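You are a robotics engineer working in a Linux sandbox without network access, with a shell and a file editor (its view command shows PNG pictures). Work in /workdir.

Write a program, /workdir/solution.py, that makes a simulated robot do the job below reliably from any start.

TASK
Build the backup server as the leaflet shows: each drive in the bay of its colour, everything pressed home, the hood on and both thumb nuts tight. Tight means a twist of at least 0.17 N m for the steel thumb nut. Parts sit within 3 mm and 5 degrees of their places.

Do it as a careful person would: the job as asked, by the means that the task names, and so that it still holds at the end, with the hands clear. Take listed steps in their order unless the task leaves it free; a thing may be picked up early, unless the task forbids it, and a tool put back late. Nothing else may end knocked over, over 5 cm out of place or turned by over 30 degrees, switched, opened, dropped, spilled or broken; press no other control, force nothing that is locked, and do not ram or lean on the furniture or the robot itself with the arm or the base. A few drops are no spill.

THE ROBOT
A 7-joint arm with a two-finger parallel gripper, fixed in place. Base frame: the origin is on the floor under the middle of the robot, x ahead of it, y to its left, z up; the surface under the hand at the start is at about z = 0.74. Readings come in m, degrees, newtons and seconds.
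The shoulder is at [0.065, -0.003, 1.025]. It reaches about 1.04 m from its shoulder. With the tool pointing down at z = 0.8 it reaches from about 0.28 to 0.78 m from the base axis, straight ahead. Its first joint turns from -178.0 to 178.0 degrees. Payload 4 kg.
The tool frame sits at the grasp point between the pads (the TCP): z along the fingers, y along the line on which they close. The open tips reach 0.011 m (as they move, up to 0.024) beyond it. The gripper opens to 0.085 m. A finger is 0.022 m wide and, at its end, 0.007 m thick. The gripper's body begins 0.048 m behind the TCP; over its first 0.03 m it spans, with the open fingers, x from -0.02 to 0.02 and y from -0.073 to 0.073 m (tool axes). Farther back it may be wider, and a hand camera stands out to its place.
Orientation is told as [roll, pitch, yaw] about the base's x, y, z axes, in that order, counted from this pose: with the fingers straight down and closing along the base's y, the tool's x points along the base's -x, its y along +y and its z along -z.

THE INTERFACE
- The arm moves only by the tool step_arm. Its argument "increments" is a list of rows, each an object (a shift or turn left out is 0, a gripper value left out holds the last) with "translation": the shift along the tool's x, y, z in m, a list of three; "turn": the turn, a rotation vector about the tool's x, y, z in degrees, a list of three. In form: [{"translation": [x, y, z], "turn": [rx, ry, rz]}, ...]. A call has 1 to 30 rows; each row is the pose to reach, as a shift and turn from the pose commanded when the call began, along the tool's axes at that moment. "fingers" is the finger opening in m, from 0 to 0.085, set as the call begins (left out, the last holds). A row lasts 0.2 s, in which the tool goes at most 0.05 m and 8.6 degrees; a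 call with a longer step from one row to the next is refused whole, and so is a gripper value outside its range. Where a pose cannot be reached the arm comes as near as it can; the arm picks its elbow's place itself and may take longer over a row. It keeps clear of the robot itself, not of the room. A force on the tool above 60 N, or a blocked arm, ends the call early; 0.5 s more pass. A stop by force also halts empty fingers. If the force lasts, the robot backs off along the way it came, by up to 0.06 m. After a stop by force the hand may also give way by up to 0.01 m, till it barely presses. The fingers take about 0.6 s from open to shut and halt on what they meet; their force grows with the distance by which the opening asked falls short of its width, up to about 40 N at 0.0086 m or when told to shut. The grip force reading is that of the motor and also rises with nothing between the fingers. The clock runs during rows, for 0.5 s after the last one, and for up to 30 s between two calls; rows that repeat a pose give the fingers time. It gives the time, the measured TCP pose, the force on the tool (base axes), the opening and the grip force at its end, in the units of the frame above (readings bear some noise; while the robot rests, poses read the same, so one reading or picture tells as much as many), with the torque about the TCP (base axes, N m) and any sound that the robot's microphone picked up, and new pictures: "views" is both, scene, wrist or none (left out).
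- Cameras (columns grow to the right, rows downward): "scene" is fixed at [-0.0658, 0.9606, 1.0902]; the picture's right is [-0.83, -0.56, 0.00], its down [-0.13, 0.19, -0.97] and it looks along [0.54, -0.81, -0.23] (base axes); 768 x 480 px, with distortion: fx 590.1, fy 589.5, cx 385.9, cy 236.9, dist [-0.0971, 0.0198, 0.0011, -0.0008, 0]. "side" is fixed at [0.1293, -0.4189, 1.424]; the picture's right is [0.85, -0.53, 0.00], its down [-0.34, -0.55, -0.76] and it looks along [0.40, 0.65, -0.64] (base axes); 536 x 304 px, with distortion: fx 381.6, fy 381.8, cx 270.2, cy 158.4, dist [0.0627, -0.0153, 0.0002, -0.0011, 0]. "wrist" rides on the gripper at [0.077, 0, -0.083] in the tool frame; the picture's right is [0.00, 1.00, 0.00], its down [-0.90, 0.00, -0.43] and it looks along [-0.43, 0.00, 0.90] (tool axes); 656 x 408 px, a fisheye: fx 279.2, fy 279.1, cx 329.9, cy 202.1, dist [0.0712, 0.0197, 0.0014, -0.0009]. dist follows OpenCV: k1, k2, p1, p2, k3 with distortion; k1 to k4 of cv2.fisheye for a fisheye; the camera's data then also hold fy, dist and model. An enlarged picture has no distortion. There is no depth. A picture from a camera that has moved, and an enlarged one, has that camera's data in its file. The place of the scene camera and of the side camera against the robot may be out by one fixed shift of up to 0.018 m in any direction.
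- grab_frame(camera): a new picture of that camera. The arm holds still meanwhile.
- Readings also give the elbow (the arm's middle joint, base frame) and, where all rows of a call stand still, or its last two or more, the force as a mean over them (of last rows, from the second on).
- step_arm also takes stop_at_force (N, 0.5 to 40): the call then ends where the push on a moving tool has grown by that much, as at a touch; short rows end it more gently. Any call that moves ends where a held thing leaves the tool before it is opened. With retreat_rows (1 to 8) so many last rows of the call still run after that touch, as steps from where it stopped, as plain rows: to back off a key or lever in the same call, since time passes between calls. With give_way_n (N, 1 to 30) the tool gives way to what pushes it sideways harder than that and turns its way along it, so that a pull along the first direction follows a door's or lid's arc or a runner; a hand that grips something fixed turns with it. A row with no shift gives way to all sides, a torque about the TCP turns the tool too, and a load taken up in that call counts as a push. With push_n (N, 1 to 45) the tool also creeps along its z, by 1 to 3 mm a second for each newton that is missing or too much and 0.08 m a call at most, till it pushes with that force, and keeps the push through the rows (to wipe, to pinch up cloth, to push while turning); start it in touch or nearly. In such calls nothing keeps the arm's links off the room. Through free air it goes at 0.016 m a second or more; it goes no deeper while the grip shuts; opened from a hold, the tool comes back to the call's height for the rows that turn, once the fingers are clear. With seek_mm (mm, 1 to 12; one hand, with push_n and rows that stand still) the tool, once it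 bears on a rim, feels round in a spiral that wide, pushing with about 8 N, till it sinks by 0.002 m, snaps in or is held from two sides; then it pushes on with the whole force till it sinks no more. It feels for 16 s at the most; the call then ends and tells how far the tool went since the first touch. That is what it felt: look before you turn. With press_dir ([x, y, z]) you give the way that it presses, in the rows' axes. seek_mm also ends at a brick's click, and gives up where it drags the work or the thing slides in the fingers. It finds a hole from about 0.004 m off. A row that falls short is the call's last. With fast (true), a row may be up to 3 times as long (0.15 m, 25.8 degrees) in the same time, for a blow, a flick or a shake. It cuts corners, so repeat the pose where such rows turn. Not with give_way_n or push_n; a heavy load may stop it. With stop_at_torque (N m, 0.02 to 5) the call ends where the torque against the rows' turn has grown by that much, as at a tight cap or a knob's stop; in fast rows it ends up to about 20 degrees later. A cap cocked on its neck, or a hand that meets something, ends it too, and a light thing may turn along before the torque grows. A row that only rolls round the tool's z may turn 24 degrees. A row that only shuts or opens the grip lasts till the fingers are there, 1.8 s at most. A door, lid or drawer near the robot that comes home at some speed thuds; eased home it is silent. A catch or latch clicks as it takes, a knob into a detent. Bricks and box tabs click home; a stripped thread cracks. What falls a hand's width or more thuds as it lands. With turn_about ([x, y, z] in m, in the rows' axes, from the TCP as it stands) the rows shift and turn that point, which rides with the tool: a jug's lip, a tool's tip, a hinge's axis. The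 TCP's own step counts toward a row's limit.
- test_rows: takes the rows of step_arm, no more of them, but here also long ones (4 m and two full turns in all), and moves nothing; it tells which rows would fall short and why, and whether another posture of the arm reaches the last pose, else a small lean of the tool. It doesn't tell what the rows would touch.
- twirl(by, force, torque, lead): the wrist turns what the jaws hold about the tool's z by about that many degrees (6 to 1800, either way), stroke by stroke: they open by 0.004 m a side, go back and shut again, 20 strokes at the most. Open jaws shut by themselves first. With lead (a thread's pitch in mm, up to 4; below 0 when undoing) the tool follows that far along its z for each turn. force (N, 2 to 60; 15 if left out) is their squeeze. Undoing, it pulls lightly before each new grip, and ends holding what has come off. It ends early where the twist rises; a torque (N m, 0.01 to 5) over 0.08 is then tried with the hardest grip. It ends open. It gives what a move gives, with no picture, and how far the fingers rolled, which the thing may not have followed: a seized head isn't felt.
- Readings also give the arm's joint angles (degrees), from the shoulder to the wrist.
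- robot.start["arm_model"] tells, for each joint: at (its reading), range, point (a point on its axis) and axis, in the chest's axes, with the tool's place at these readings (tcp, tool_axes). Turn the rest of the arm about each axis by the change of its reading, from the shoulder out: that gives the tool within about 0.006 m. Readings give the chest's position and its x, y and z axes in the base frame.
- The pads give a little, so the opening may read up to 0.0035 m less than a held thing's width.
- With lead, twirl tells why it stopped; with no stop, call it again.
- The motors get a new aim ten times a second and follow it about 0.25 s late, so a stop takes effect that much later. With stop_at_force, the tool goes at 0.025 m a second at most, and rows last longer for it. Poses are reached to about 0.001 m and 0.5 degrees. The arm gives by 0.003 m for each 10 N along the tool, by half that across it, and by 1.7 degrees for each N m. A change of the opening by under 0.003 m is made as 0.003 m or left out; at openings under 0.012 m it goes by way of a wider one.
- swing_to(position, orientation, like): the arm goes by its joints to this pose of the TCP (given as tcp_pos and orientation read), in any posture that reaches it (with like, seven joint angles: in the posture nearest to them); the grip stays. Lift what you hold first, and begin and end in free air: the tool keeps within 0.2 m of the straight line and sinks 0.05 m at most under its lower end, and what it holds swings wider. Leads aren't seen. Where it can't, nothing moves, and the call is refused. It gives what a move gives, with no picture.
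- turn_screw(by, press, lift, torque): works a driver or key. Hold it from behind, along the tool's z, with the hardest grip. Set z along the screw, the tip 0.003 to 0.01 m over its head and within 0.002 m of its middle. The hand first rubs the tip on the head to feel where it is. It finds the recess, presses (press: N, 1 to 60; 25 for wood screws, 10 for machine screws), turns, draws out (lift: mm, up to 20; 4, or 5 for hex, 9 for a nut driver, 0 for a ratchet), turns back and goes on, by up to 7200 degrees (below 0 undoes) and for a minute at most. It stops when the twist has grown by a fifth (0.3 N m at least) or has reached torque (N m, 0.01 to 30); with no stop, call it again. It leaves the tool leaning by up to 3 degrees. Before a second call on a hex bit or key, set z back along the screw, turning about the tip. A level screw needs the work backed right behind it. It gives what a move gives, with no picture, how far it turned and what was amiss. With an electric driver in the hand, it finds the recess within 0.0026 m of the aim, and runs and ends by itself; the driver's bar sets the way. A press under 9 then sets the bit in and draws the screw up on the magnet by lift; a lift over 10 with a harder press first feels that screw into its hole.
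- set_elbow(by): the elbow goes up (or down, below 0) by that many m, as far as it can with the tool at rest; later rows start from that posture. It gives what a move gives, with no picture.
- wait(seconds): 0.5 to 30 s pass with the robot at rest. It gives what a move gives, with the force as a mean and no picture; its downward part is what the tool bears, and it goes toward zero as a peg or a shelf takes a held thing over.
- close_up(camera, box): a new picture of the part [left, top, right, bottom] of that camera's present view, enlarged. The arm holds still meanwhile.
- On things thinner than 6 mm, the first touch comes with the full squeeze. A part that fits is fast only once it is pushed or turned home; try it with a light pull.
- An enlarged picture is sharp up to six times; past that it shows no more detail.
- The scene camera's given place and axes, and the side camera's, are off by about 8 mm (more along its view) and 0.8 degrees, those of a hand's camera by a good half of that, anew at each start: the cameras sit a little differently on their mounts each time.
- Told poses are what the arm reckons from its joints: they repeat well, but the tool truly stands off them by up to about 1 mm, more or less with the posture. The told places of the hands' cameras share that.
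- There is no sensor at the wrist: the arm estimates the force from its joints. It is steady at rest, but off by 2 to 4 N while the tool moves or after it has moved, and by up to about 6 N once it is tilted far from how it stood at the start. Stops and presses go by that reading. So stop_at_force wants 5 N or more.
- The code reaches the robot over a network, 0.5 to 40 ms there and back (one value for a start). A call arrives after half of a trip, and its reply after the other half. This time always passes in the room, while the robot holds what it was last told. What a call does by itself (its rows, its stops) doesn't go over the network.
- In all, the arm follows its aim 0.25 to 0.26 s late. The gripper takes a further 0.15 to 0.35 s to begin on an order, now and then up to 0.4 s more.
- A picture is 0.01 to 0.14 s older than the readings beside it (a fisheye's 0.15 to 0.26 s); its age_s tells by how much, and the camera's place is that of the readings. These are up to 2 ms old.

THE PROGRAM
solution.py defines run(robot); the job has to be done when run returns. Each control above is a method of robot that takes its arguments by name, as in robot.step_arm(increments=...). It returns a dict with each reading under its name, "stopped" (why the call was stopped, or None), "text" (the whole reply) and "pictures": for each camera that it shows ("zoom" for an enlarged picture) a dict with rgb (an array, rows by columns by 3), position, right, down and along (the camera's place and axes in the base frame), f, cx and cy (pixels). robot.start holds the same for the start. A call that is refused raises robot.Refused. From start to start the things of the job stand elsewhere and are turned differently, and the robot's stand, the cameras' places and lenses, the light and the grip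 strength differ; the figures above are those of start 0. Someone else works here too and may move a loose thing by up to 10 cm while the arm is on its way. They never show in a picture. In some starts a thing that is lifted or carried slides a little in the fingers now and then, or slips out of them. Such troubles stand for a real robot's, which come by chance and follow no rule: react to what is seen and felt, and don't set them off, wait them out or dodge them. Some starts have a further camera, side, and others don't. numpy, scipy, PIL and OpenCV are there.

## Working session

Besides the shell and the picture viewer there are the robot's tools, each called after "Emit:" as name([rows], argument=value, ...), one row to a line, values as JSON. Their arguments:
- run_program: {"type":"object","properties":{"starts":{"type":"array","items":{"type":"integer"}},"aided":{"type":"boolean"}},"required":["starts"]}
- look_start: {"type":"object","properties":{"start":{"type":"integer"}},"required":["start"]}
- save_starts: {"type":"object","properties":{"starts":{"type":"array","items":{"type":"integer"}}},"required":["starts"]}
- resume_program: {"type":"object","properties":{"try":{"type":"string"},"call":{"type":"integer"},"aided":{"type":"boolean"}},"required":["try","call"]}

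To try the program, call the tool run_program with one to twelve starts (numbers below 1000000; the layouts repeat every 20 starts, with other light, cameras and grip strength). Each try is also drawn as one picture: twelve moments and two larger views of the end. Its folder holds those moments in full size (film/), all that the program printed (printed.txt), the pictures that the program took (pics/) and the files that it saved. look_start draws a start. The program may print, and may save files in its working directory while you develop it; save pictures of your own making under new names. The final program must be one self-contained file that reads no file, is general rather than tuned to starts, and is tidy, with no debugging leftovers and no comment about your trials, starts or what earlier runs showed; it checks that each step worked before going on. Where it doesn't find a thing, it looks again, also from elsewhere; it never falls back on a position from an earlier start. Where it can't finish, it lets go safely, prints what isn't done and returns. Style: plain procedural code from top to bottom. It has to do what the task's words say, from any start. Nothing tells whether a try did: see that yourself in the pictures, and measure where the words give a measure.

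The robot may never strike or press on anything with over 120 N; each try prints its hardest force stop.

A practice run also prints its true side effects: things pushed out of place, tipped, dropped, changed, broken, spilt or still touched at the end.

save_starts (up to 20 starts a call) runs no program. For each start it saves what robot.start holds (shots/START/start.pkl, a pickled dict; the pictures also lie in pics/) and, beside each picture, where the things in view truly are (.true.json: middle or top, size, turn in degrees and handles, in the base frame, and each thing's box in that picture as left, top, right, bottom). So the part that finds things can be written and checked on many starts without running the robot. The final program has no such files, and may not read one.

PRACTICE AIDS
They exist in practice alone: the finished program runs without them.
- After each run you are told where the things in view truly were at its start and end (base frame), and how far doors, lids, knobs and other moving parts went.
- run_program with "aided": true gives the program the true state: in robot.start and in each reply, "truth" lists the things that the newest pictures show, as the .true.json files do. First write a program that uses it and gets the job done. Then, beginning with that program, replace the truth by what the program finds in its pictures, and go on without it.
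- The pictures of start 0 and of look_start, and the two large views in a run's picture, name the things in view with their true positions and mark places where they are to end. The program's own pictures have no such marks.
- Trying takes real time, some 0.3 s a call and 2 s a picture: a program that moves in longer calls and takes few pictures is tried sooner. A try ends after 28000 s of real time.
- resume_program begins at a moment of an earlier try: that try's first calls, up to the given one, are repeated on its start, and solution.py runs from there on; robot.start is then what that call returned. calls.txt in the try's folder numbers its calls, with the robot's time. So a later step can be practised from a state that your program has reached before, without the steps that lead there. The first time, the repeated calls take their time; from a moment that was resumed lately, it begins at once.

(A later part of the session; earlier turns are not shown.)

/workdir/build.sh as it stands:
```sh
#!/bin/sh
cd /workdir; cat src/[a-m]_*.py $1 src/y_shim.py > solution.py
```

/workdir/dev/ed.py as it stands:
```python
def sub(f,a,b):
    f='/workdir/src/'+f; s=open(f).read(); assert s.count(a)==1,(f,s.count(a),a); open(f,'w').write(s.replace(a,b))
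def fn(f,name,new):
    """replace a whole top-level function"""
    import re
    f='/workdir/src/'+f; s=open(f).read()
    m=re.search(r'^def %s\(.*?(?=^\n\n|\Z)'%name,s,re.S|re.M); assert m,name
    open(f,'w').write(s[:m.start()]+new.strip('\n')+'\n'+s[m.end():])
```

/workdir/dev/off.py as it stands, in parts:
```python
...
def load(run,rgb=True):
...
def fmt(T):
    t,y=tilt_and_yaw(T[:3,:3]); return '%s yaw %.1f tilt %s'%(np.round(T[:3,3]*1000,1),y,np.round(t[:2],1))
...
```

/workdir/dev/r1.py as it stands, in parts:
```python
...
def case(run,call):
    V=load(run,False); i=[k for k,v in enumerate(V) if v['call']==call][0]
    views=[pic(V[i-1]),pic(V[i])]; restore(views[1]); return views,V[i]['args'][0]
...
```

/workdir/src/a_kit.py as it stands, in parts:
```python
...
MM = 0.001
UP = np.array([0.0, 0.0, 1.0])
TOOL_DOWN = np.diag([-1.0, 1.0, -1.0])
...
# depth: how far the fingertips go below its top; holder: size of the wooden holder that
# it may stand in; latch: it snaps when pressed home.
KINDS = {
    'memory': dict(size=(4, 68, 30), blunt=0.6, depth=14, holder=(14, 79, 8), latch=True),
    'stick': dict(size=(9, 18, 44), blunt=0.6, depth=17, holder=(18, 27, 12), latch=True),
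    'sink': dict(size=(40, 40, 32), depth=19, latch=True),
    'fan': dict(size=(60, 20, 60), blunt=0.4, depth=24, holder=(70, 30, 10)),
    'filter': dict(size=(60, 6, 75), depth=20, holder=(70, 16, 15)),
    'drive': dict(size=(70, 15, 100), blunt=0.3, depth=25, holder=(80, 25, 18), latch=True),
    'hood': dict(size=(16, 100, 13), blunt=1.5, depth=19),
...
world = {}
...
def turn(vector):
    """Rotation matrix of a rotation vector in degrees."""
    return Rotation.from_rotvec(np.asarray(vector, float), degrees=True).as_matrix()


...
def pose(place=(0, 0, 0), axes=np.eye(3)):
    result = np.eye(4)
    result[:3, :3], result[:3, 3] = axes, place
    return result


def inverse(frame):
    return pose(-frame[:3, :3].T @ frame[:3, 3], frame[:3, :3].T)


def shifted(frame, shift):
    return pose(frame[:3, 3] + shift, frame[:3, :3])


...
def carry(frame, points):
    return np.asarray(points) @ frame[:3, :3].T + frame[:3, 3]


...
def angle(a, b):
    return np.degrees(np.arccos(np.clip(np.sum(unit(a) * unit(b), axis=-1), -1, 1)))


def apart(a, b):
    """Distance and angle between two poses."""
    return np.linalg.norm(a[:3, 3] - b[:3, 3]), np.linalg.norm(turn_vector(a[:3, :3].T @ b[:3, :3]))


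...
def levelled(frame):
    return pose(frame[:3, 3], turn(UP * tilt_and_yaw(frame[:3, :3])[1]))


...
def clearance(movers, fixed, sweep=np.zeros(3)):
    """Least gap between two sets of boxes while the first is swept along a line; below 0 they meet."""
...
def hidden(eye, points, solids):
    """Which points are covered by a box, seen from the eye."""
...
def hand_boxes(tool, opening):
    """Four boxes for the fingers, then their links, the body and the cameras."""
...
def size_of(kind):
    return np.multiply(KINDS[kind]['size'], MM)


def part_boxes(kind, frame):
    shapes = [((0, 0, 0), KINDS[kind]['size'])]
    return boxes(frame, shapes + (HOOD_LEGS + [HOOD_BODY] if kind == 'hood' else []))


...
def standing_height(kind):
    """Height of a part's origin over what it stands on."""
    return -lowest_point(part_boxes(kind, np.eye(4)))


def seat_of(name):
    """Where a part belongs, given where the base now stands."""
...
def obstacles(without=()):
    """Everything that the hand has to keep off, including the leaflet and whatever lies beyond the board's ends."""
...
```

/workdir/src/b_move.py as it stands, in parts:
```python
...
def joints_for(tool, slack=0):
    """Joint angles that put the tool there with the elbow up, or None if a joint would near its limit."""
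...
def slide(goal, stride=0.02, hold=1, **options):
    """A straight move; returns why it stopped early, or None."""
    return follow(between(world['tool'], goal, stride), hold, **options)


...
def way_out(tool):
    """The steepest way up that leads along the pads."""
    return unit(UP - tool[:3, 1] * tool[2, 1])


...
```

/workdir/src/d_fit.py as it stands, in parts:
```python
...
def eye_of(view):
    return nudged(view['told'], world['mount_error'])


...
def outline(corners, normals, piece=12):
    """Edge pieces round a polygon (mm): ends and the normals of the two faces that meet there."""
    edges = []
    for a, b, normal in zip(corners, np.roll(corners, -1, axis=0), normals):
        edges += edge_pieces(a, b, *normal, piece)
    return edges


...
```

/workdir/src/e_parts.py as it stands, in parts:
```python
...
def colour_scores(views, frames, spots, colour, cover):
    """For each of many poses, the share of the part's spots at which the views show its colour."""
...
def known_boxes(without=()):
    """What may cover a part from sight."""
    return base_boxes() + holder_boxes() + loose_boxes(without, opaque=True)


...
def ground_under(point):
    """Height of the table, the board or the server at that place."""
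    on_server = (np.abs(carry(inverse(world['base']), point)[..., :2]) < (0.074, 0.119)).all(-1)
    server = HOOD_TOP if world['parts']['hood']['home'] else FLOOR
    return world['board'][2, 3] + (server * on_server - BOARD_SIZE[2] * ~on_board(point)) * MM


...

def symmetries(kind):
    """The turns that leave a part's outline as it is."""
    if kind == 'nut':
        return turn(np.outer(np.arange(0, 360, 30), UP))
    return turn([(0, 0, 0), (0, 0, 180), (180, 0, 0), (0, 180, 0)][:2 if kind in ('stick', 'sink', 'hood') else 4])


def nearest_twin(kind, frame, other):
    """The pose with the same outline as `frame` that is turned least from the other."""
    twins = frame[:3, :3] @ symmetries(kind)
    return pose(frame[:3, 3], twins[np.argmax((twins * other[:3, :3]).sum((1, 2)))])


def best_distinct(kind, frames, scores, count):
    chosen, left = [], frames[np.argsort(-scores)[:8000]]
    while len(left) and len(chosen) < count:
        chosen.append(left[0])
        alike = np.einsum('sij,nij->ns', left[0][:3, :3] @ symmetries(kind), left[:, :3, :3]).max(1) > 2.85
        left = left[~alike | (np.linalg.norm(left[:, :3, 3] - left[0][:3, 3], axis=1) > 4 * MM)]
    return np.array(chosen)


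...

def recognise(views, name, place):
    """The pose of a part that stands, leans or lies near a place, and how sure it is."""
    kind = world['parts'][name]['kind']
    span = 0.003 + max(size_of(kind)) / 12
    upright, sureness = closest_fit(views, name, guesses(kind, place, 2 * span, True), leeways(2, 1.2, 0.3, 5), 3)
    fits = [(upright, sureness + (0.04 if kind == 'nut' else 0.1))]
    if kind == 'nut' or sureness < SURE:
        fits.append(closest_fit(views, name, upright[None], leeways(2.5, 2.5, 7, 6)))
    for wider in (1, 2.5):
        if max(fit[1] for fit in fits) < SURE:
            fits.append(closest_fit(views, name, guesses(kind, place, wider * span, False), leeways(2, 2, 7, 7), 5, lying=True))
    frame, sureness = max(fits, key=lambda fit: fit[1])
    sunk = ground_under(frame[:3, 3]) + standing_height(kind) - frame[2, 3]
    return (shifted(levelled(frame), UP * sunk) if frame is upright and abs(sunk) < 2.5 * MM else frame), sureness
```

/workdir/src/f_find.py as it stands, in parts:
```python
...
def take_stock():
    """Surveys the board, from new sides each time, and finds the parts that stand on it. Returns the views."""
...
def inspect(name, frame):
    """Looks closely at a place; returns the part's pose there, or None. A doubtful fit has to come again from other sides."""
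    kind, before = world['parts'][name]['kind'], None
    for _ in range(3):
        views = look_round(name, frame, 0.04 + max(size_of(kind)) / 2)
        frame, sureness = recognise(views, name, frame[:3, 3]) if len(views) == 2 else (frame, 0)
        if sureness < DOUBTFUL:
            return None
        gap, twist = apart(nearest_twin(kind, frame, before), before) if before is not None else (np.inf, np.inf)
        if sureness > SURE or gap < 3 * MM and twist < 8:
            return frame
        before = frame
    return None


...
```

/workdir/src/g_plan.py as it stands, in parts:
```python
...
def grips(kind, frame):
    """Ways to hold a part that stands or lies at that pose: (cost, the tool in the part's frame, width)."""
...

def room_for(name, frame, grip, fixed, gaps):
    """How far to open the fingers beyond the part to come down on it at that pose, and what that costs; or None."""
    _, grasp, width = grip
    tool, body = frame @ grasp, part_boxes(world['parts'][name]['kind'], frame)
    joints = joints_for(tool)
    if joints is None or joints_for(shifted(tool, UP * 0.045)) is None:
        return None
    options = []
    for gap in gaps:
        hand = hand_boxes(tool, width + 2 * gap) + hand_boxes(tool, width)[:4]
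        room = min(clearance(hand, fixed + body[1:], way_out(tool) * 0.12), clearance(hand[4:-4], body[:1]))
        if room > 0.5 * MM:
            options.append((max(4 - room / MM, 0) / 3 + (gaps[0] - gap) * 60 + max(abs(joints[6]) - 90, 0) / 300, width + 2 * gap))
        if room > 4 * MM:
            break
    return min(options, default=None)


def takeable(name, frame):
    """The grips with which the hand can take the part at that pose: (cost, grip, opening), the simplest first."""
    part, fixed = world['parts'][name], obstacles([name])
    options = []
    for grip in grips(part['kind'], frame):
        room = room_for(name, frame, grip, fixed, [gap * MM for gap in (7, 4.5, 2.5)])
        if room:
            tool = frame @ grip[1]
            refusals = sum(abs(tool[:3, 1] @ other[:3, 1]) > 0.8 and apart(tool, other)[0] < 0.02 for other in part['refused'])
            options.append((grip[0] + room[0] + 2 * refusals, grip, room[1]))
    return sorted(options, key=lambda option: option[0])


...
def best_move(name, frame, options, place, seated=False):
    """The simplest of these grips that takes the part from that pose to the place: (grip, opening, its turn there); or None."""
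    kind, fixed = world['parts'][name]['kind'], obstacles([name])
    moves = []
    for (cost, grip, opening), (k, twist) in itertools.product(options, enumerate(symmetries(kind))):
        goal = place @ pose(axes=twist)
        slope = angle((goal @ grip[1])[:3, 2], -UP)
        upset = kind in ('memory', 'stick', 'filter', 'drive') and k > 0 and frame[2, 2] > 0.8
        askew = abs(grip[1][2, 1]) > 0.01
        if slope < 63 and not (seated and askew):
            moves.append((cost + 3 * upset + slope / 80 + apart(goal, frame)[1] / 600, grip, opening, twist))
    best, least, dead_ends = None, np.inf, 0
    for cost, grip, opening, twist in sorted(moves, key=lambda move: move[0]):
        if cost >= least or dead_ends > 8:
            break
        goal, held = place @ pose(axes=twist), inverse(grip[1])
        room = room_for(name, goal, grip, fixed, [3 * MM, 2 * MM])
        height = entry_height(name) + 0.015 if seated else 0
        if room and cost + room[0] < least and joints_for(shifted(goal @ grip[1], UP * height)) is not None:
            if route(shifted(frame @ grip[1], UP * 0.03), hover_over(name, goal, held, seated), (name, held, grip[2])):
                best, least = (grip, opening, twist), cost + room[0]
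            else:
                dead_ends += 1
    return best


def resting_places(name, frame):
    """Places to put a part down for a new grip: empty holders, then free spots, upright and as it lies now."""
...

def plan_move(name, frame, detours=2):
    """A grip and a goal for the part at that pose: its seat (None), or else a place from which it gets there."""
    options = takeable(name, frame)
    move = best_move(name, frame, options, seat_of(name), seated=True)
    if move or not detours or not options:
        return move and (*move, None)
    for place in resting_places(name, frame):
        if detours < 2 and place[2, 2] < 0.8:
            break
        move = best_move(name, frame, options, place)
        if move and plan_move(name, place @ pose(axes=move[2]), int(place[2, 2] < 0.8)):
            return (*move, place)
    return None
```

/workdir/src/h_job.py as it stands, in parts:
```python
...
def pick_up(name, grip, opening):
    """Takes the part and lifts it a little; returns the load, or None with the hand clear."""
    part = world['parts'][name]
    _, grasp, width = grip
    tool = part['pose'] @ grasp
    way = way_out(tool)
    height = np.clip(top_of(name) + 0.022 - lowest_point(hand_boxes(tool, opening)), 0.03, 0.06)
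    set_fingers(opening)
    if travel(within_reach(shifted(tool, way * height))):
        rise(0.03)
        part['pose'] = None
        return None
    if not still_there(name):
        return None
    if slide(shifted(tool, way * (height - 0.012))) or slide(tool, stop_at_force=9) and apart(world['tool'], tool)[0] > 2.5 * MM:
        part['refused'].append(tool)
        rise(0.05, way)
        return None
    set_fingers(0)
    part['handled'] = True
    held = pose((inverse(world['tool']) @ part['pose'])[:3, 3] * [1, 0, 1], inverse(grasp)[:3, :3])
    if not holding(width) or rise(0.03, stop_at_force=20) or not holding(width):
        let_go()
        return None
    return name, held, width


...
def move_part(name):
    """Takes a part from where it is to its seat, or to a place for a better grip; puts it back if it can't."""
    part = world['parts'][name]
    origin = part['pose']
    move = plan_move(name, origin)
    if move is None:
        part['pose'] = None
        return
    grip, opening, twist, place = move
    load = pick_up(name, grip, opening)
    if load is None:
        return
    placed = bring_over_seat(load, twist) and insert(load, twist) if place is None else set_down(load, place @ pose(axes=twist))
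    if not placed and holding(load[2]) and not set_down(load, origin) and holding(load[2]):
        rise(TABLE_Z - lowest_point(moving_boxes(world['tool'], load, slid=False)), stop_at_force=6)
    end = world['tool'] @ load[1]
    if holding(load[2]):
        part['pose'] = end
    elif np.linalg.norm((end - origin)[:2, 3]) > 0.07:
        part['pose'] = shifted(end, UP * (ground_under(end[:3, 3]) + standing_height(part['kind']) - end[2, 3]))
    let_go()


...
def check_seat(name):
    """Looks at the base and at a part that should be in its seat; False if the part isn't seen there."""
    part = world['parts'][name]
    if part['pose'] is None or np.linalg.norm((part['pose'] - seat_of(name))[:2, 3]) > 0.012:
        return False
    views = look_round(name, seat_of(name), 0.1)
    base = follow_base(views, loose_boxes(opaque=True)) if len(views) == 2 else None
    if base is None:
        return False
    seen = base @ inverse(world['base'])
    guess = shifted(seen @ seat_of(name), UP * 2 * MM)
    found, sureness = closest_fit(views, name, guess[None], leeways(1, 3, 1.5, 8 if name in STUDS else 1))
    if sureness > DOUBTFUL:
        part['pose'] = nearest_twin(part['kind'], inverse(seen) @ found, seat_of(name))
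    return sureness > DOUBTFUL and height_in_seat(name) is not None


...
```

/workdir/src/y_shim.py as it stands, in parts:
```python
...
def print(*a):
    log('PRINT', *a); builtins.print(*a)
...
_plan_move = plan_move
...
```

View /workdir/v/s.png

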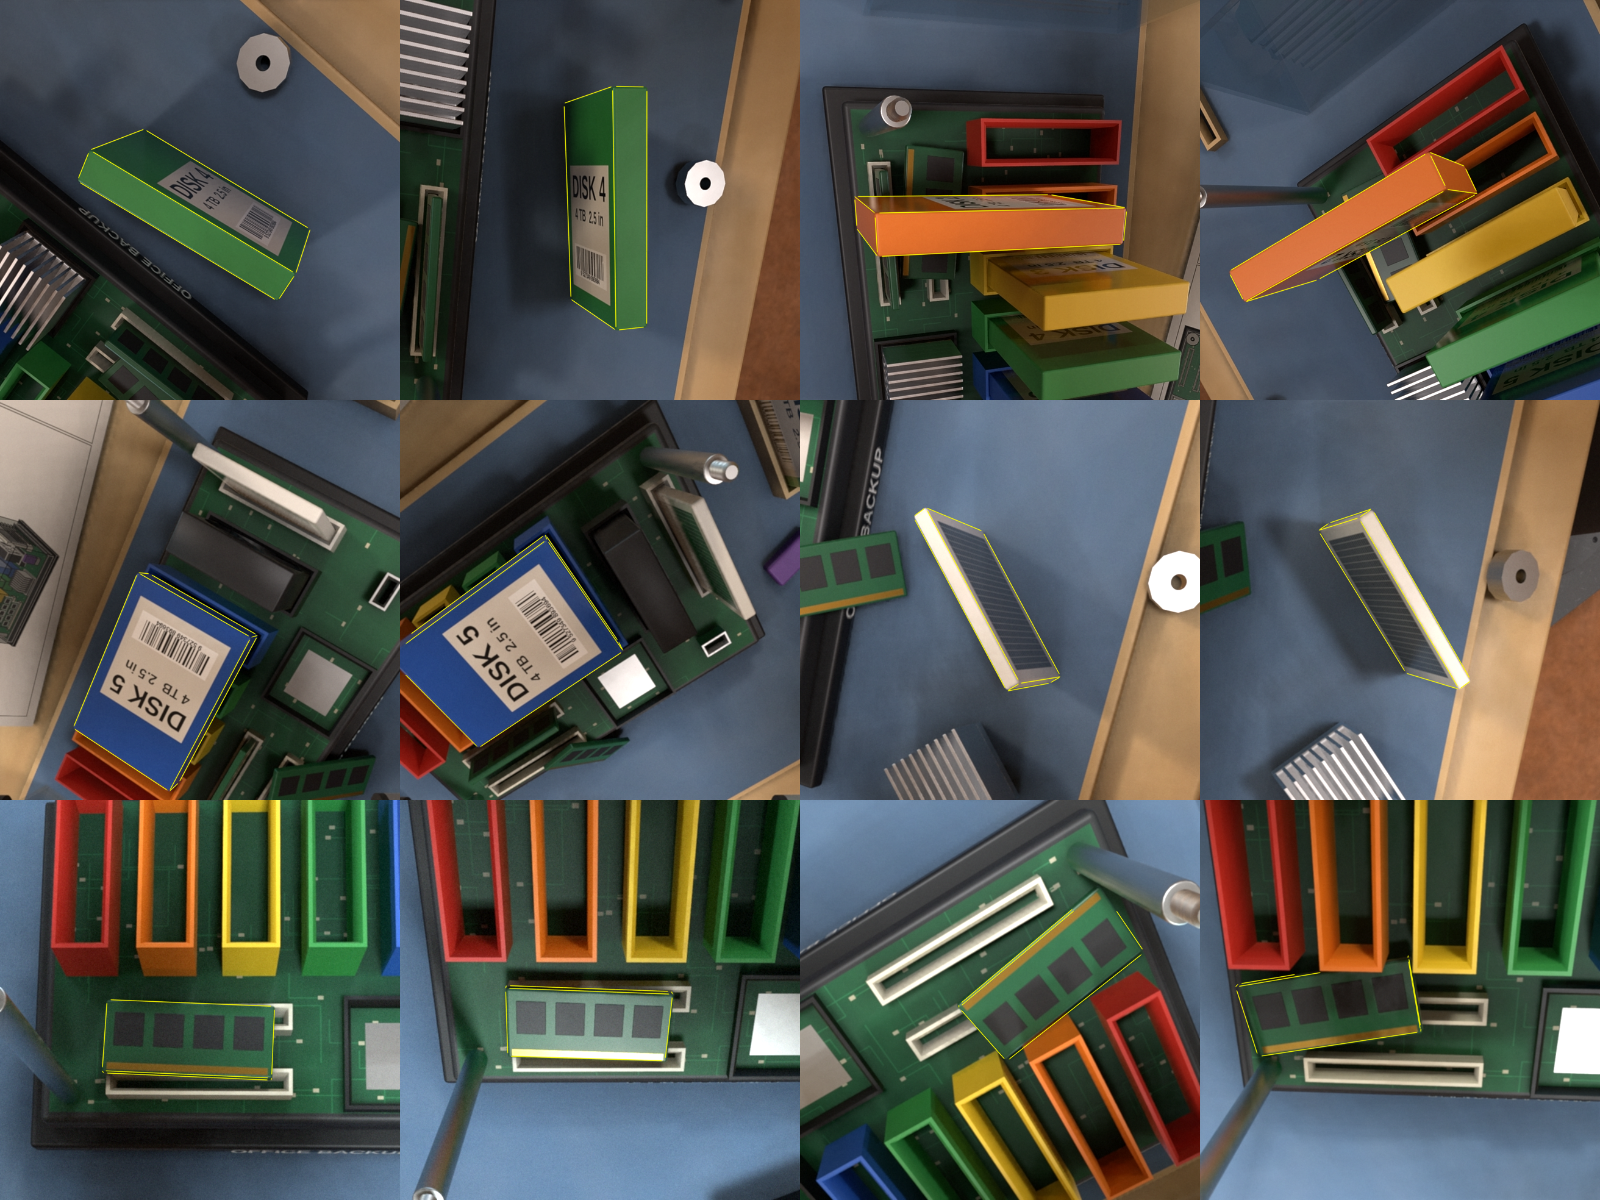

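```bash
cd /workdir; cp -r src src_v2; python - <<'E'
exec(open('dev/ed.py').read())
# --- which way up
sub('a_kit.py',"""# it may stand in; latch: it snaps when pressed home.""","""# it may stand in; latch: it snaps when pressed home; bare: a height at which its broad
# faces show plain paint, while as far below the middle they bear a label or contacts.""")
sub('a_kit.py',"holder=(14, 79, 8), latch=True)","holder=(14, 79, 8), latch=True, bare=13)")
sub('a_kit.py',"holder=(80, 25, 18), latch=True)","holder=(80, 25, 18), latch=True, bare=35)")
fn('e_parts.py','symmetries','''
def symmetries(kind, outline=False):
    """The turns that leave a part as it is, or at least its outline."""
    if kind == 'nut':
        return turn(np.outer(np.arange(0, 360, 30), UP))
    reversible = kind in ('fan', 'filter') or outline and 'bare' in KINDS[kind]
    return turn([(0, 0, 0), (0, 0, 180), (180, 0, 0), (0, 180, 0)][:4 if reversible else 2])
''')
fn('e_parts.py','nearest_twin','''
def nearest_twin(kind, frame, other, outline=False):
    """Of the poses that are as good as `frame`, the one that is turned least from the other."""
    twins = frame[:3, :3] @ symmetries(kind, outline)
    return pose(frame[:3, 3], twins[np.argmax((twins * other[:3, :3]).sum((1, 2)))])
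''')
sub('e_parts.py',"left[0][:3, :3] @ symmetries(kind), left","left[0][:3, :3] @ symmetries(kind, True), left")
sub('e_parts.py','''def recognise(views, name, place):''','''def right_way_up(views, name, frame):
    """The pose, or its upside-down twin if the label or the contacts show at the other end."""
    part = world['parts'][name]
    kind = part['kind']
    if 'bare' not in KINDS[kind]:
        return frame
    frame = nearest_twin(kind, frame, world['base'] if part['pose'] is None else part['pose'], True)
    across, along = np.eye(3)[np.argsort(size_of(kind)[:2])] * size_of(kind)
    spots = np.array([across * side + along * t + UP * KINDS[kind]['bare'] * MM for side in (-0.5, 0.5) for t in np.linspace(-0.3, 0.3, 13)])
    cover = known_boxes([name]) + [(frame, size_of(kind) / 2)]
    twins = [frame, frame @ pose(axes=turn([180, 0, 0]))]
    plain = [colour_scores(views, twin[None], spots, part['colour'], cover)[0] for twin in twins]
    shown = min(np.sum(~hidden(eye_of(view)[:3, 3], carry(frame, spots), cover)) for view in [max(views, key=lambda view: np.sum(~hidden(eye_of(view)[:3, 3], carry(frame, spots), cover)))])
    print('plain', np.round(plain, 2), shown)
    return twins[int(shown > 5 and plain[1] > plain[0] + 0.25)]


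def recognise(views, name, place):''')
sub('e_parts.py','''    frame, sureness = max(fits, key=lambda fit: fit[1])
    sunk = ground_under(frame[:3, 3]) + standing_height(kind) - frame[2, 3]
    return (shifted(levelled(frame), UP * sunk) if frame is upright and abs(sunk) < 2.5 * MM else frame), sureness
''','''    frame, sureness = max(fits, key=lambda fit: fit[1])
    sunk = ground_under(frame[:3, 3]) + standing_height(kind) - frame[2, 3]
    if frame is upright and abs(sunk) < 2.5 * MM:
        frame = shifted(levelled(frame), UP * sunk)
    return right_way_up(views, name, frame), sureness
''')
E
python dev/r1.py "022_start47:631:green drive" "022_start47:610:green drive" "022_start47:736:orange drive" "022_start53:814:blue drive" "022_start53:831:blue drive" "022_start48:72:far memory" "022_start52:60:far memory" "022_start47:62:far memory" "022_start53:1022:red drive" "022_start52:759:orange drive" "022_start48:610:green drive" | cut -c1-170
```

```text
plain [0.   0.47] 13
022_start47:631:green drive 0.98 [-135.6   14.8   34.6] yaw -80.6 tilt [89.  14.8] err [ 0.1 -0.  -0.6] tilt 90/90 yaw 9.0
plain [0.  0.8] 13
022_start47:610:green drive 0.89 [-33.6  21.8  82.7] yaw -136.5 tilt [  30.  -109.7] err [ 0.1 -0.   0.5] tilt 114/113 yaw -87.0
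plain [0.23 0.  ] 13
022_start47:736:orange drive 0.97 [-21.4  66.1  93.4] yaw -1.4 tilt [ -2.4 -87.4] err [-0.3  0.2 -0.8] tilt 87/88 yaw -91.0
plain [0.83 0.  ] 13
022_start53:814:blue drive 0.88 [28.3  9.  65.1] yaw 1.2 tilt [-89.6  -1.5] err [ 0.  -0.   0.3] tilt 90/90 yaw -3.0
plain [0.83 0.  ] 13
022_start53:831:blue drive 0.98 [-134.4  340.7    6.5] yaw 1.0 tilt [-89.8  -1.3] err [-0.  -0.  -0.3] tilt 90/90 yaw -1.0
plain [0.   0.34] 13
022_start48:72:far memory 0.83 [-41.5  56.3  39.1] yaw 178.3 tilt [ 3.4 89.6] err [ 0.   0.8 -1.1] tilt 90/90 yaw -92.0
plain [0.76 0.  ] 13
022_start52:60:far memory 0.81 [-29.7  76.1  41.1] yaw 11.3 tilt [-15.7  87.1] err [1.4 1.  0.8] tilt 89/90 yaw -80.0
plain [0.58 0.67] 13
022_start47:62:far memory 0.85 [-32.3  62.9  37.6] yaw -4.5 tilt [ 6.1 73.5] err [ 0.5  0.  -2.6] tilt 74/90 yaw -95.0
plain [0.8 0. ] 13
022_start53:1022:red drive 0.96 [ 28.4 125.6  90.4] yaw 0.1 tilt [-38.2   0.3] err [ 0.2  0.7 -1.4] tilt 38/38 yaw -90.0
plain [0.62 0.  ] 13
022_start52:759:orange drive 0.98 [ 9.  64.9 89.3] yaw 0.4 tilt [  0.5 -44. ] err [ 0.9 -0.1 -1.1] tilt 44/44 yaw -90.0
plain [0.42 0.06] 13
022_start48:610:green drive 0.92 [20.1 -0.8 82.3] yaw -0.8 tilt [ -0.2 -64.5] err [-0.4  0.6 -1. ] tilt 64/64 yaw -90.0
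```

```bash
cd /workdir; python - <<'E'
exec(open('dev/ed.py').read())
fn('e_parts.py','right_way_up','''
def right_way_up(views, name, frame):
    """The pose or its upside-down twin: the one nearer to the last known, unless a toppled part's marks say otherwise."""
    part = world['parts'][name]
    kind, size = part['kind'], size_of(part['kind'])
    frame = nearest_twin(kind, frame, world['base'] if part['pose'] is None else part['pose'], True)
    if 'bare' not in KINDS[kind] or abs(frame[2, 2]) > 0.8:
        return frame
    across, along = np.eye(3)[np.argsort(size[:2])] * size
    spots = np.array([across * side + along * t for side in (-0.5, 0.5) for t in np.linspace(-0.3, 0.3, 13)]) + UP * KINDS[kind]['bare'] * MM
    twins = [frame, frame @ pose(axes=turn([180, 0, 0]))]
    plain = [colour_scores(views, twin[None], spots, part['colour'], known_boxes([name]) + [(frame, size / 2)])[0] for twin in twins]
    return twins[int(plain[1] > 1.5 * plain[0] + 0.1)]
''')
sub('f_find.py',"apart(nearest_twin(kind, frame, before), before)","apart(nearest_twin(kind, frame, before, True), before)")
sub('h_job.py',"part['pose'] = nearest_twin(part['kind'], inverse(seen) @ found, seat_of(name))","part['pose'] = nearest_twin(part['kind'], inverse(seen) @ found, part['pose'], True)")
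sub('g_plan.py',"upset = kind in ('memory', 'stick', 'filter', 'drive') and k > 0 and frame[2, 2] > 0.8","upset = kind in ('memory', 'stick', 'filter', 'drive') and k > 0 and frame[2, 2] > 0.8")
E
cat > dev/p3.py <<'E'
exec(open('/workdir/dev/r1.py').read().split("if __name__")[0])
F=pickle.load(open('v/fits.pkl','rb'))
for a in sys.argv[1:]:
    run,call,name=a.split(':'); views,place=case('runs/'+run,int(call))
    if a not in F: F[a]=recognise(views,name,place)[0]; pickle.dump(F,open('v/fits.pkl','wb'))
    fr=F[a]; t=time.time(); world['parts'][name]['pose']=fr
    n=len(list(grips(world['parts'][name]['kind'],fr))); o=takeable(name,fr); m=plan_move(name,fr)
    print(a,fmt(inverse(world['base'])@fr),'grips',n,'takeable',len(o),m and ('cost %.1f w %.0f'%(m[0][0],m[0][2]*1e3),fmt(fr@m[0][1]@pose(axes=TOOL_DOWN)),m[3] is not None and fmt(m[3])),'%.0fs'%(time.time()-t))
E
python dev/p3.py "022_start48:72:far memory" "022_start52:60:far memory" "022_start47:62:far memory" "022_start53:338:boot stick" "022_start53:1022:red drive"
```

```text
022_start48:72:far memory [-41.5  56.3  39.1] yaw 178.3 tilt [ 3.4 89.6] grips 144 takeable 0 None 1s
022_start52:60:far memory [-29.7  76.1  41.1] yaw 11.3 tilt [-15.7  87.1] grips 144 takeable 0 None 1s
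022_start47:62:far memory [-32.3  62.9  37.6] yaw -4.5 tilt [ 6.1 73.5] grips 156 takeable 0 None 1s
022_start53:338:boot stick [ -43.4 -167.8    3.9] yaw -75.2 tilt [-86.4 -25.4] grips 144 takeable 14 None 6s
022_start53:1022:red drive [ 28.4 125.6  90.4] yaw 0.1 tilt [-38.2   0.3] grips 174 takeable 0 None 0s
```

```bash
cd /workdir; cat > /tmp/d.py <<'E'
exec(open('/workdir/dev/r1.py').read().split("if __name__")[0])
F=pickle.load(open('v/fits.pkl','rb'))
a="022_start53:338:boot stick"
run,call,name=a.split(':'); views,place=case('runs/'+run,int(call)); fr=F[a]; world['parts'][name]['pose']=fr
print(fmt(world['base']))
o=takeable(name,fr)
for c,g,op in o: print('%.1f w%.0f op%.0f'%(c,g[2]*1e3,op*1e3),np.round(g[1][:3,2],2),np.round(g[1][:3,1],2),np.round(g[1][:3,3]*1e3), 'slope %.0f'%angle((fr@g[1])[:3,2],-UP), np.round(joints_for(fr@g[1])))
for k,p in enumerate(resting_places(name,fr)):
    m=best_move(name,fr,o,p)
    if k<6 or k%8==0: print(k,fmt(p),bool(m), m and len(takeable(name,p@pose(axes=m[2]))), m and bool(plan_move(name,p@pose(axes=m[2]),0)))
print({n:(None if p['pose'] is None else fmt(inverse(world['base'])@p['pose'])) for n,p in world['parts'].items() if 'mem' in n})
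E
python /tmp/d.py
```

```text
[560.1 229.9 748.2] yaw -0.2 tilt [0. 0.]
1.3 w18 op32 [-0.97  0.   -0.26] [0. 1. 0.] [24.  0.  5.] slope 15 [ 19.  41.   0. 106.  27.  35.  64.]
1.4 w18 op32 [-0.97  0.   -0.26] [-0. -1.  0.] [24.  0.  5.] slope 15 [  19.   41.    0.  106.   27.   35. -116.]
1.7 w18 op32 [-0.97  0.   -0.26] [0. 1. 0.] [24.  0.  6.] slope 15 [ 19.  41.   0. 106.  27.  35.  64.]
1.8 w18 op32 [-0.97  0.   -0.26] [-0. -1.  0.] [24.  0.  6.] slope 15 [  19.   41.    0.  106.   27.   35. -116.]
1.8 w44 op49 [-1.  0. -0.] [ 0. -0. -1.] [20.  0. -0.] slope 2 [  8.  41.   0. 105.  -0.  32.   9.]
2.0 w44 op49 [-0.99  0.12 -0.  ] [ 0. -0. -1.] [21. -2. -0.] slope 9 [  7.  38.   0. 113.  -4.  20.  13.]
2.1 w18 op32 [-0.97  0.   -0.26] [0. 1. 0.] [24.  0.  6.] slope 15 [ 19.  41.   0. 106.  27.  35.  64.]
2.2 w18 op32 [-0.97  0.   -0.26] [-0. -1.  0.] [24.  0.  6.] slope 15 [  19.   41.    0.  106.   27.   35. -116.]
2.2 w44 op49 [-1.  0. -0.] [ 0. -0. -1.] [20.  0. -0.] slope 2 [  8.  41.   0. 105.  -0.  32.   9.]
2.4 w44 op49 [-0.99  0.12 -0.  ] [ 0. -0. -1.] [21. -2. -0.] slope 9 [  7.  38.   0. 113.  -4.  20.  13.]
2.5 w18 op32 [-0.87  0.   -0.5 ] [0. 1. 0.] [24.  0. 21.] slope 30 [ 30.  46.   0. 104.  44.  45.  40.]
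2.7 w18 op32 [-0.87  0.   -0.5 ] [-0. -1.  0.] [24.  0. 21.] slope 30 [  30.   46.    0.  104.   44.   45. -140.]
2.7 w44 op49 [-1.  0. -0.] [ 0. -0. -1.] [21. -0.  0.] slope 2 [  8.  41.   0. 105.  -0.  32.   9.]
2.8 w44 op49 [-0.99  0.12 -0.  ] [ 0. -0. -1.] [21. -3.  0.] slope 9 [  7.  38.   0. 113.  -4.  20.  13.]
0 [ 449.6 -104.8  770.2] yaw 3.5 tilt [0. 0.] False None None
1 [424.5 145.5 752.7] yaw 16.2 tilt [ 25.1 -86.4] True 56 False
2 [424.5 145.5 752.7] yaw 61.2 tilt [ 78.9 -43.3] True 42 False
3 [424.5 145.5 752.7] yaw -163.8 tilt [-25.1  86.4] True 56 False
4 [424.5 145.5 752.7] yaw -118.8 tilt [-78.9  43.3] True 41 False
5 [ 498.6 -129.8  752.7] yaw 61.2 tilt [ 78.9 -43.3] True 19 False
8 [ 398.6 -129.5  752.7] yaw 106.2 tilt [86.4 25.1] True 51 False
16 [425.7 545.5 752.7] yaw -163.8 tilt [-25.1  86.4] True 33 False
{'far memory': '[-31.  52.  45.] yaw 0.0 tilt [0. 0.]', 'near memory': None}
```

```bash
cd /workdir; cat >> /tmp/d.py <<'E'
p=list(itertools.islice(resting_places(name,fr),2))[1]
o=takeable(name,p); fixed=obstacles([name])
seen=set()
for c,g,op in o:
  for k,tw in enumerate(symmetries('stick')):
    goal=seat_of(name)@pose(axes=tw); tool=goal@g[1]; sl=angle(tool[:3,2],-UP)
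    if sl<63 and abs(g[1][2,1])<.01:
        hb=hand_boxes(tool,g[2]+.004)
        print('%.1f'%c,k,np.round(g[1][:3,2],2),np.round(g[1][:3,3]*1e3),'slope %.0f'%sl,joints_for(tool) is not None, np.round(joints_for(tool,90)),[round(clearance([b],fixed)*1e3) for b in hb], round(clearance(hb[4:],part_boxes('stick',goal))*1e3))
E
python /tmp/d.py | tail -n +25
```

```text
(no output)
```

```bash
cd /workdir; python - <<'E'
s=open('/tmp/d.py').read()
s=s.replace("p=list(itertools.islice(resting_places(name,fr),2))[1]","p=list(itertools.islice(resting_places(name,fr),4))[3]; print('HERE',[(np.round(g[1][2,2],2),round(g[0],1)) for g in grips('stick',p) if abs(g[1][1,1])>.9 and g[1][1,1]>0])")
s=s.replace("for k,p in enumerate(resting_places(name,fr)):","for k,p in []:")
open('/tmp/d.py','w').write(s)
E
python /tmp/d.py | sed -n '/HERE/,$p' | sed 's/np.float64//g'
```

```text
HERE [((-0.87), (2.1)), ((-0.87), (2.6)), ((-0.87), (3.2)), ((-0.79), (2.0)), ((-0.79), (2.4)), ((-0.79), (3.1)), ((-0.71), (1.8)), ((-0.71), (2.2)), ((-0.71), (2.9)), ((-0.62), (1.6)), ((-0.62), (2.1)), ((-0.62), (2.9)), ((-0.5), (1.4)), ((-0.5), (1.8)), ((-0.5), (2.6)), ((-0.26), (0.8)), ((-0.26), (1.2)), ((-0.26), (1.6)), ((-0.0), (0.4)), ((-0.0), (0.8)), ((-0.0), (1.3)), ((0.26), (0.8)), ((0.26), (1.2)), ((0.26), (1.6)), ((0.71), (1.8)), ((0.71), (2.2)), ((0.71), (2.6))]
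```

```bash
cd /workdir; cat > /tmp/d.py <<'E'
exec(open('/workdir/dev/r1.py').read().split("if __name__")[0])
F=pickle.load(open('v/fits.pkl','rb'))
a="022_start53:338:boot stick"
run,call,name=a.split(':'); views,place=case('runs/'+run,int(call)); fr=F[a]; world['parts'][name]['pose']=fr
fixed=obstacles([name])
for k,p in enumerate(resting_places(name,fr)):
    gs=[g for g in grips('stick',p) if g[1][2,2]<-.45 and abs(g[1][1,1])>.9]
    J=[g for g in gs if joints_for(p@g[1]) is not None]
    R=[g for g in J if room_for(name,p,g,fixed,[.007,.0045,.0025])]
    S=[g for g in R if any(room_for(name,seat_of(name)@pose(axes=tw),g,fixed,[.003,.002]) for tw in symmetries('stick'))]
    print(k,fmt(p),len(gs),len(J),len(R),len(S))
for g in gs[:18:3]:
  for tw in symmetries('stick'):
    tool=seat_of(name)@pose(axes=tw)@g[1]; hb=hand_boxes(tool,.022)
    print(np.round(tool[:3,2],2),joints_for(tool) is not None, joints_for(tool,90).round() if joints_for(tool,90) is not None else None,[round(clearance([b],fixed,way_out(tool)*.12)*1e3) for b in hb])
E
python /tmp/d.py
```

```text
0 [ 449.6 -104.8  770.2] yaw 3.5 tilt [0. 0.] 102 33 18 18
1 [424.5 145.5 752.7] yaw 16.2 tilt [ 25.1 -86.4] 30 0 0 0
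2 [424.5 145.5 752.7] yaw 61.2 tilt [ 78.9 -43.3] 30 1 1 0
3 [424.5 145.5 752.7] yaw -163.8 tilt [-25.1  86.4] 30 12 0 0
4 [424.5 145.5 752.7] yaw -118.8 tilt [-78.9  43.3] 30 30 0 0
5 [ 498.6 -129.8  752.7] yaw 61.2 tilt [ 78.9 -43.3] 30 30 4 0
6 [ 498.6 -129.8  752.7] yaw -118.8 tilt [-78.9  43.3] 30 30 0 0
7 [ 398.6 -129.5  752.7] yaw -73.8 tilt [-86.4 -25.1] 30 15 2 0
8 [ 398.6 -129.5  752.7] yaw 106.2 tilt [86.4 25.1] 30 30 6 0
9 [450.7 545.4 752.7] yaw -73.8 tilt [-86.4 -25.1] 30 0 0 0
10 [450.7 545.4 752.7] yaw 61.2 tilt [ 78.9 -43.3] 30 0 0 0
11 [450.7 545.4 752.7] yaw 106.2 tilt [86.4 25.1] 30 30 0 0
12 [450.7 545.4 752.7] yaw -118.8 tilt [-78.9  43.3] 30 0 0 0
13 [425.7 545.5 752.7] yaw -28.8 tilt [-43.3 -78.9] 30 30 27 0
14 [425.7 545.5 752.7] yaw 16.2 tilt [ 25.1 -86.4] 30 30 27 0
15 [425.7 545.5 752.7] yaw 151.2 tilt [43.3 78.9] 30 12 0 0
16 [425.7 545.5 752.7] yaw -163.8 tilt [-25.1  86.4] 30 0 0 0
17 [400.8 595.5 752.7] yaw -73.8 tilt [-86.4 -25.1] 30 0 0 0
18 [400.8 595.5 752.7] yaw 61.2 tilt [ 78.9 -43.3] 30 0 0 0
19 [400.8 595.5 752.7] yaw 106.2 tilt [86.4 25.1] 30 30 21 0
20 [400.8 595.5 752.7] yaw -118.8 tilt [-78.9  43.3] 30 0 0 0
[-0.5   0.   -0.87] False [ 13.  59.   0.  59.  -6.  92. 169.] [15, 18, 15, 18, 26, 23, 17, 1, -7, 40, 40]
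[ 0.5  -0.   -0.87] False [  27.   29.    0.  131.  120.   15. -145.] [15, 20, 15, 20, 40, 39, 40, 40, 40, 40, 40]
[-0.62  0.   -0.79] False [ 12.  67.   0.  46.  -8. 104. 169.] [13, 18, 13, 18, 22, 23, 7, -15, -7, 40, 40]
[ 0.62 -0.   -0.79] False [  30.   32.    0.  138.  141.   30. -170.] [13, 18, 13, 18, 40, 33, 40, 40, 40, 40, 40]
[-0.71  0.   -0.71] False [ 11.  74.   0.  34.  -9. 116. 168.] [12, 17, 12, 17, 18, 23, -2, -18, -7, 40, 39]
[ 0.71 -0.   -0.71] False None [12, 17, 12, 17, 40, 27, 39, 40, 38, 40, 40]
[-0.79  0.   -0.62] False None [10, 15, 10, 15, 14, 22, -9, -19, -7, 40, 24]
[ 0.79 -0.   -0.62] False None [10, 15, 10, 15, 39, 24, 31, 40, 32, 40, 40]
[-0.87  0.   -0.5 ] False None [9, 12, 9, 12, 9, 14, -15, -18, -7, 29, 10]
[ 0.87 -0.   -0.5 ] False None [9, 12, 9, 12, 34, 20, 21, 31, 26, 40, 40]
[-0.5   0.   -0.87] True [ 13.  59.   0.  59.  -6.  92. -11.] [15, 18, 15, 18, 26, 23, 17, 1, 40, -7, 10]
[ 0.5  -0.   -0.87] False [ 27.  29.   0. 131. 120.  15.  35.] [15, 20, 15, 20, 40, 39, 40, 40, 40, 40, 40]
```

```bash
cd /workdir; cat > /tmp/d.py <<'E'
exec(open('/workdir/dev/r1.py').read().split("if __name__")[0])
F=pickle.load(open('v/fits.pkl','rb'))
for a in ("022_start48:72:far memory","022_start52:60:far memory","022_start53:1022:red drive"):
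    run,call,name=a.split(':'); views,place=case('runs/'+run,int(call)); fr=F[a]; world['parts'][name]['pose']=fr
    fixed=obstacles([name]); rows=[]
    for g in grips(world['parts'][name]['kind'],fr):
        tool=fr@g[1]
        if joints_for(tool) is None: continue
        hb=hand_boxes(tool,g[2]+.005)
        c=[round(clearance([b],fixed,way_out(tool)*.12)*1e3,1) for b in hb]
        rows.append((min(c),np.round(tool[:3,2],2).tolist(),round(g[2]*1e3),np.array(c)))
    print(a)
    for r in sorted(rows,key=lambda r:-r[0])[:5]: print('  ',*r)
E
python /tmp/d.py
```

```text
022_start48:72:far memory
   -0.4 [0.01, 0.01, -1.0] 30 [ 0.1  5.1  0.9 -0.4 18.4 23.3 23.5 11.8 40.   0.8 31.8]
   -0.4 [0.01, 0.01, -1.0] 30 [ 0.9  5.9  1.2 -0.4 19.2 23.3 23.5 12.6 40.   0.8 32.6]
   -0.4 [0.01, 0.13, -0.99] 30 [-0.4  4.5  0.9 -0.4 17.2 30.6 32.8 21.2 40.   2.8 38.8]
   -0.4 [0.0, -0.11, -0.99] 30 [-0.2  4.7  1.7 -0.4 17.5 14.5 10.   7.1 40.   8.9 26.9]
   -0.4 [0.01, 0.13, -0.99] 30 [ 0.9 -0.4 -0.4  4.5 17.2 30.6 32.8 21.2  3.3 40.  40. ]
022_start52:60:far memory
   -4.0 [0.02, 0.02, -1.0] 68 [ 0.5 -0.5  7.7  6.9  3.3 -3.1 -4.   5.9 39.5 27.1 25.9]
   -4.0 [0.02, 0.02, -1.0] 68 [ 0.5 -0.5  7.7  6.8  3.3 -3.1 -4.   6.7 39.5 27.1 26.7]
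   -4.0 [0.02, 0.02, -1.0] 68 [ 0.6 -0.5  7.7  6.8  3.3 -3.1 -4.   7.5 39.5 27.1 27.5]
   -4.0 [0.02, 0.02, -1.0] 68 [ 7.7  6.9  0.5 -0.5  3.3 -3.1 -4.   5.9 12.9 40.  40. ]
   -4.0 [0.02, 0.02, -1.0] 68 [ 7.7  6.8  0.5 -0.5  3.3 -3.1 -4.   6.7 12.9 40.  40. ]
022_start53:1022:red drive
   -0.8 [-0.01, -0.0, -1.0] 70 [-0.8 -0.8  0.5  0.6 17.3 18.7 35.1 40.  40.  40.  40. ]
   -0.8 [-0.01, -0.0, -1.0] 70 [ 0.5  0.6 -0.8 -0.8 17.3 18.7 35.1 40.  40.  40.  40. ]
   -1.3 [-0.0, 0.6, -0.8] 70 [20.2 23.3 18.9 21.9 10.9 -1.3  3.3 24.4  0.5 40.  40. ]
   -1.3 [-0.0, 0.6, -0.8] 70 [22.2 23.4 20.9 23.4  9.  -1.3  5.8 26.9  3.  40.  40. ]
   -1.3 [-0.0, 0.6, -0.8] 70 [24.1 21.5 22.8 21.6  7.2 -1.3  8.3 29.4  5.5 40.  40. ]
```

```bash
cd /workdir; python - <<'E'
exec(open('dev/ed.py').read())
sub('g_plan.py',"def room_for(name, frame, grip, fixed, gaps):","def room_for(name, frame, grip, fixed, gaps, least=0.5 * MM):")
sub('g_plan.py',"        if room > 0.5 * MM:","        if room > least:")
sub('g_plan.py',"def takeable(name, frame):","def takeable(name, frame, least):")
sub('g_plan.py',"[gap * MM for gap in (7, 4.5, 2.5)])","[gap * MM for gap in (7, 4.5, 2.5)], least)")
sub('g_plan.py',"def plan_move(name, frame, detours=2):","def plan_move(name, frame, detours=2, least=0.5 * MM):")
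sub('g_plan.py',"""or else a place from which it gets there.\"\"\"
    options = takeable(name, frame)""","""or else a place from which it gets there.

    `least` is the room that the hand must have as it takes the part.\"\"\"
    options = takeable(name, frame, least)""")
sub('y_shim.py',"def plan_move(name, frame, detours=2):\n    t = time.process_time(); r = _plan_move(name, frame, detours)","def plan_move(name, frame, detours=2, least=0.0005):\n    t = time.process_time(); r = _plan_move(name, frame, detours, least)")
sub('h_job.py',"""    move = plan_move(name, origin)
    if move is None:
        part['pose'] = None
        return
""","""    move = plan_move(name, origin) or plan_move(name, origin, least=-4.5 * MM)
    if move is None:
        return take_stock()
""")
sub('h_job.py',"""    if slide(shifted(tool, way * (height - 0.012))) or slide(tool, stop_at_force=9) and apart(world['tool'], tool)[0] > 2.5 * MM:""","""    if slide(tool, stop_at_force=9) and apart(world['tool'], tool)[0] > 2.5 * MM:""")
E
sed -i 's/o=takeable(name,fr); m=plan_move(name,fr)/o=takeable(name,fr,-.0045); m=plan_move(name,fr) or plan_move(name,fr,least=-.0045)/' dev/p3.py; grep -n "takeable" dev/*.py | cut -c1-80
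python dev/p3.py "022_start48:72:far memory" "022_start52:60:far memory" "022_start47:62:far memory" "022_start53:338:boot stick" "022_start53:1022:red drive"
```

```text
dev/p2.py:10:print(len(takeable('hood',f)))
dev/p3.py:7:    n=len(list(grips(world['parts'][name]['kind'],fr))); o=takeable(
dev/p3.py:8:    print(a,fmt(inverse(world['base'])@fr),'grips',n,'takeable',len(
022_start48:72:far memory [-41.5  56.3  39.1] yaw 178.3 tilt [ 3.4 89.6] grips 144 takeable 34 ('cost 1.5 w 30', '[518.7 283.9 809.2] yaw 87.9 tilt [ 7.5 -0.7]', '[400.5 270.4 749.8] yaw -92.2 tilt [-89.9   3.4]') 3s
022_start52:60:far memory [-29.7  76.1  41.1] yaw 11.3 tilt [-15.7  87.1] grips 144 takeable 6 ('cost 1.7 w 68', '[531.1 255.7 803.7] yaw -169.8 tilt [ 1.3 -1.3]', '[401.  220.4 749.7] yaw 100.2 tilt [-88.6 -15.9]') 3s
022_start47:62:far memory [-32.3  62.9  37.6] yaw -4.5 tilt [ 6.1 73.5] grips 156 takeable 6 None 1s
022_start53:338:boot stick [ -43.4 -167.8    3.9] yaw -75.2 tilt [-86.4 -25.4] grips 144 takeable 31 None 13s
022_start53:1022:red drive [ 28.4 125.6  90.4] yaw 0.1 tilt [-38.2   0.3] grips 174 takeable 15 ('cost 1.4 w 70', '[588.4 378.2 872.4] yaw -90.0 tilt [-8.2  0.3]', False) 1s
```

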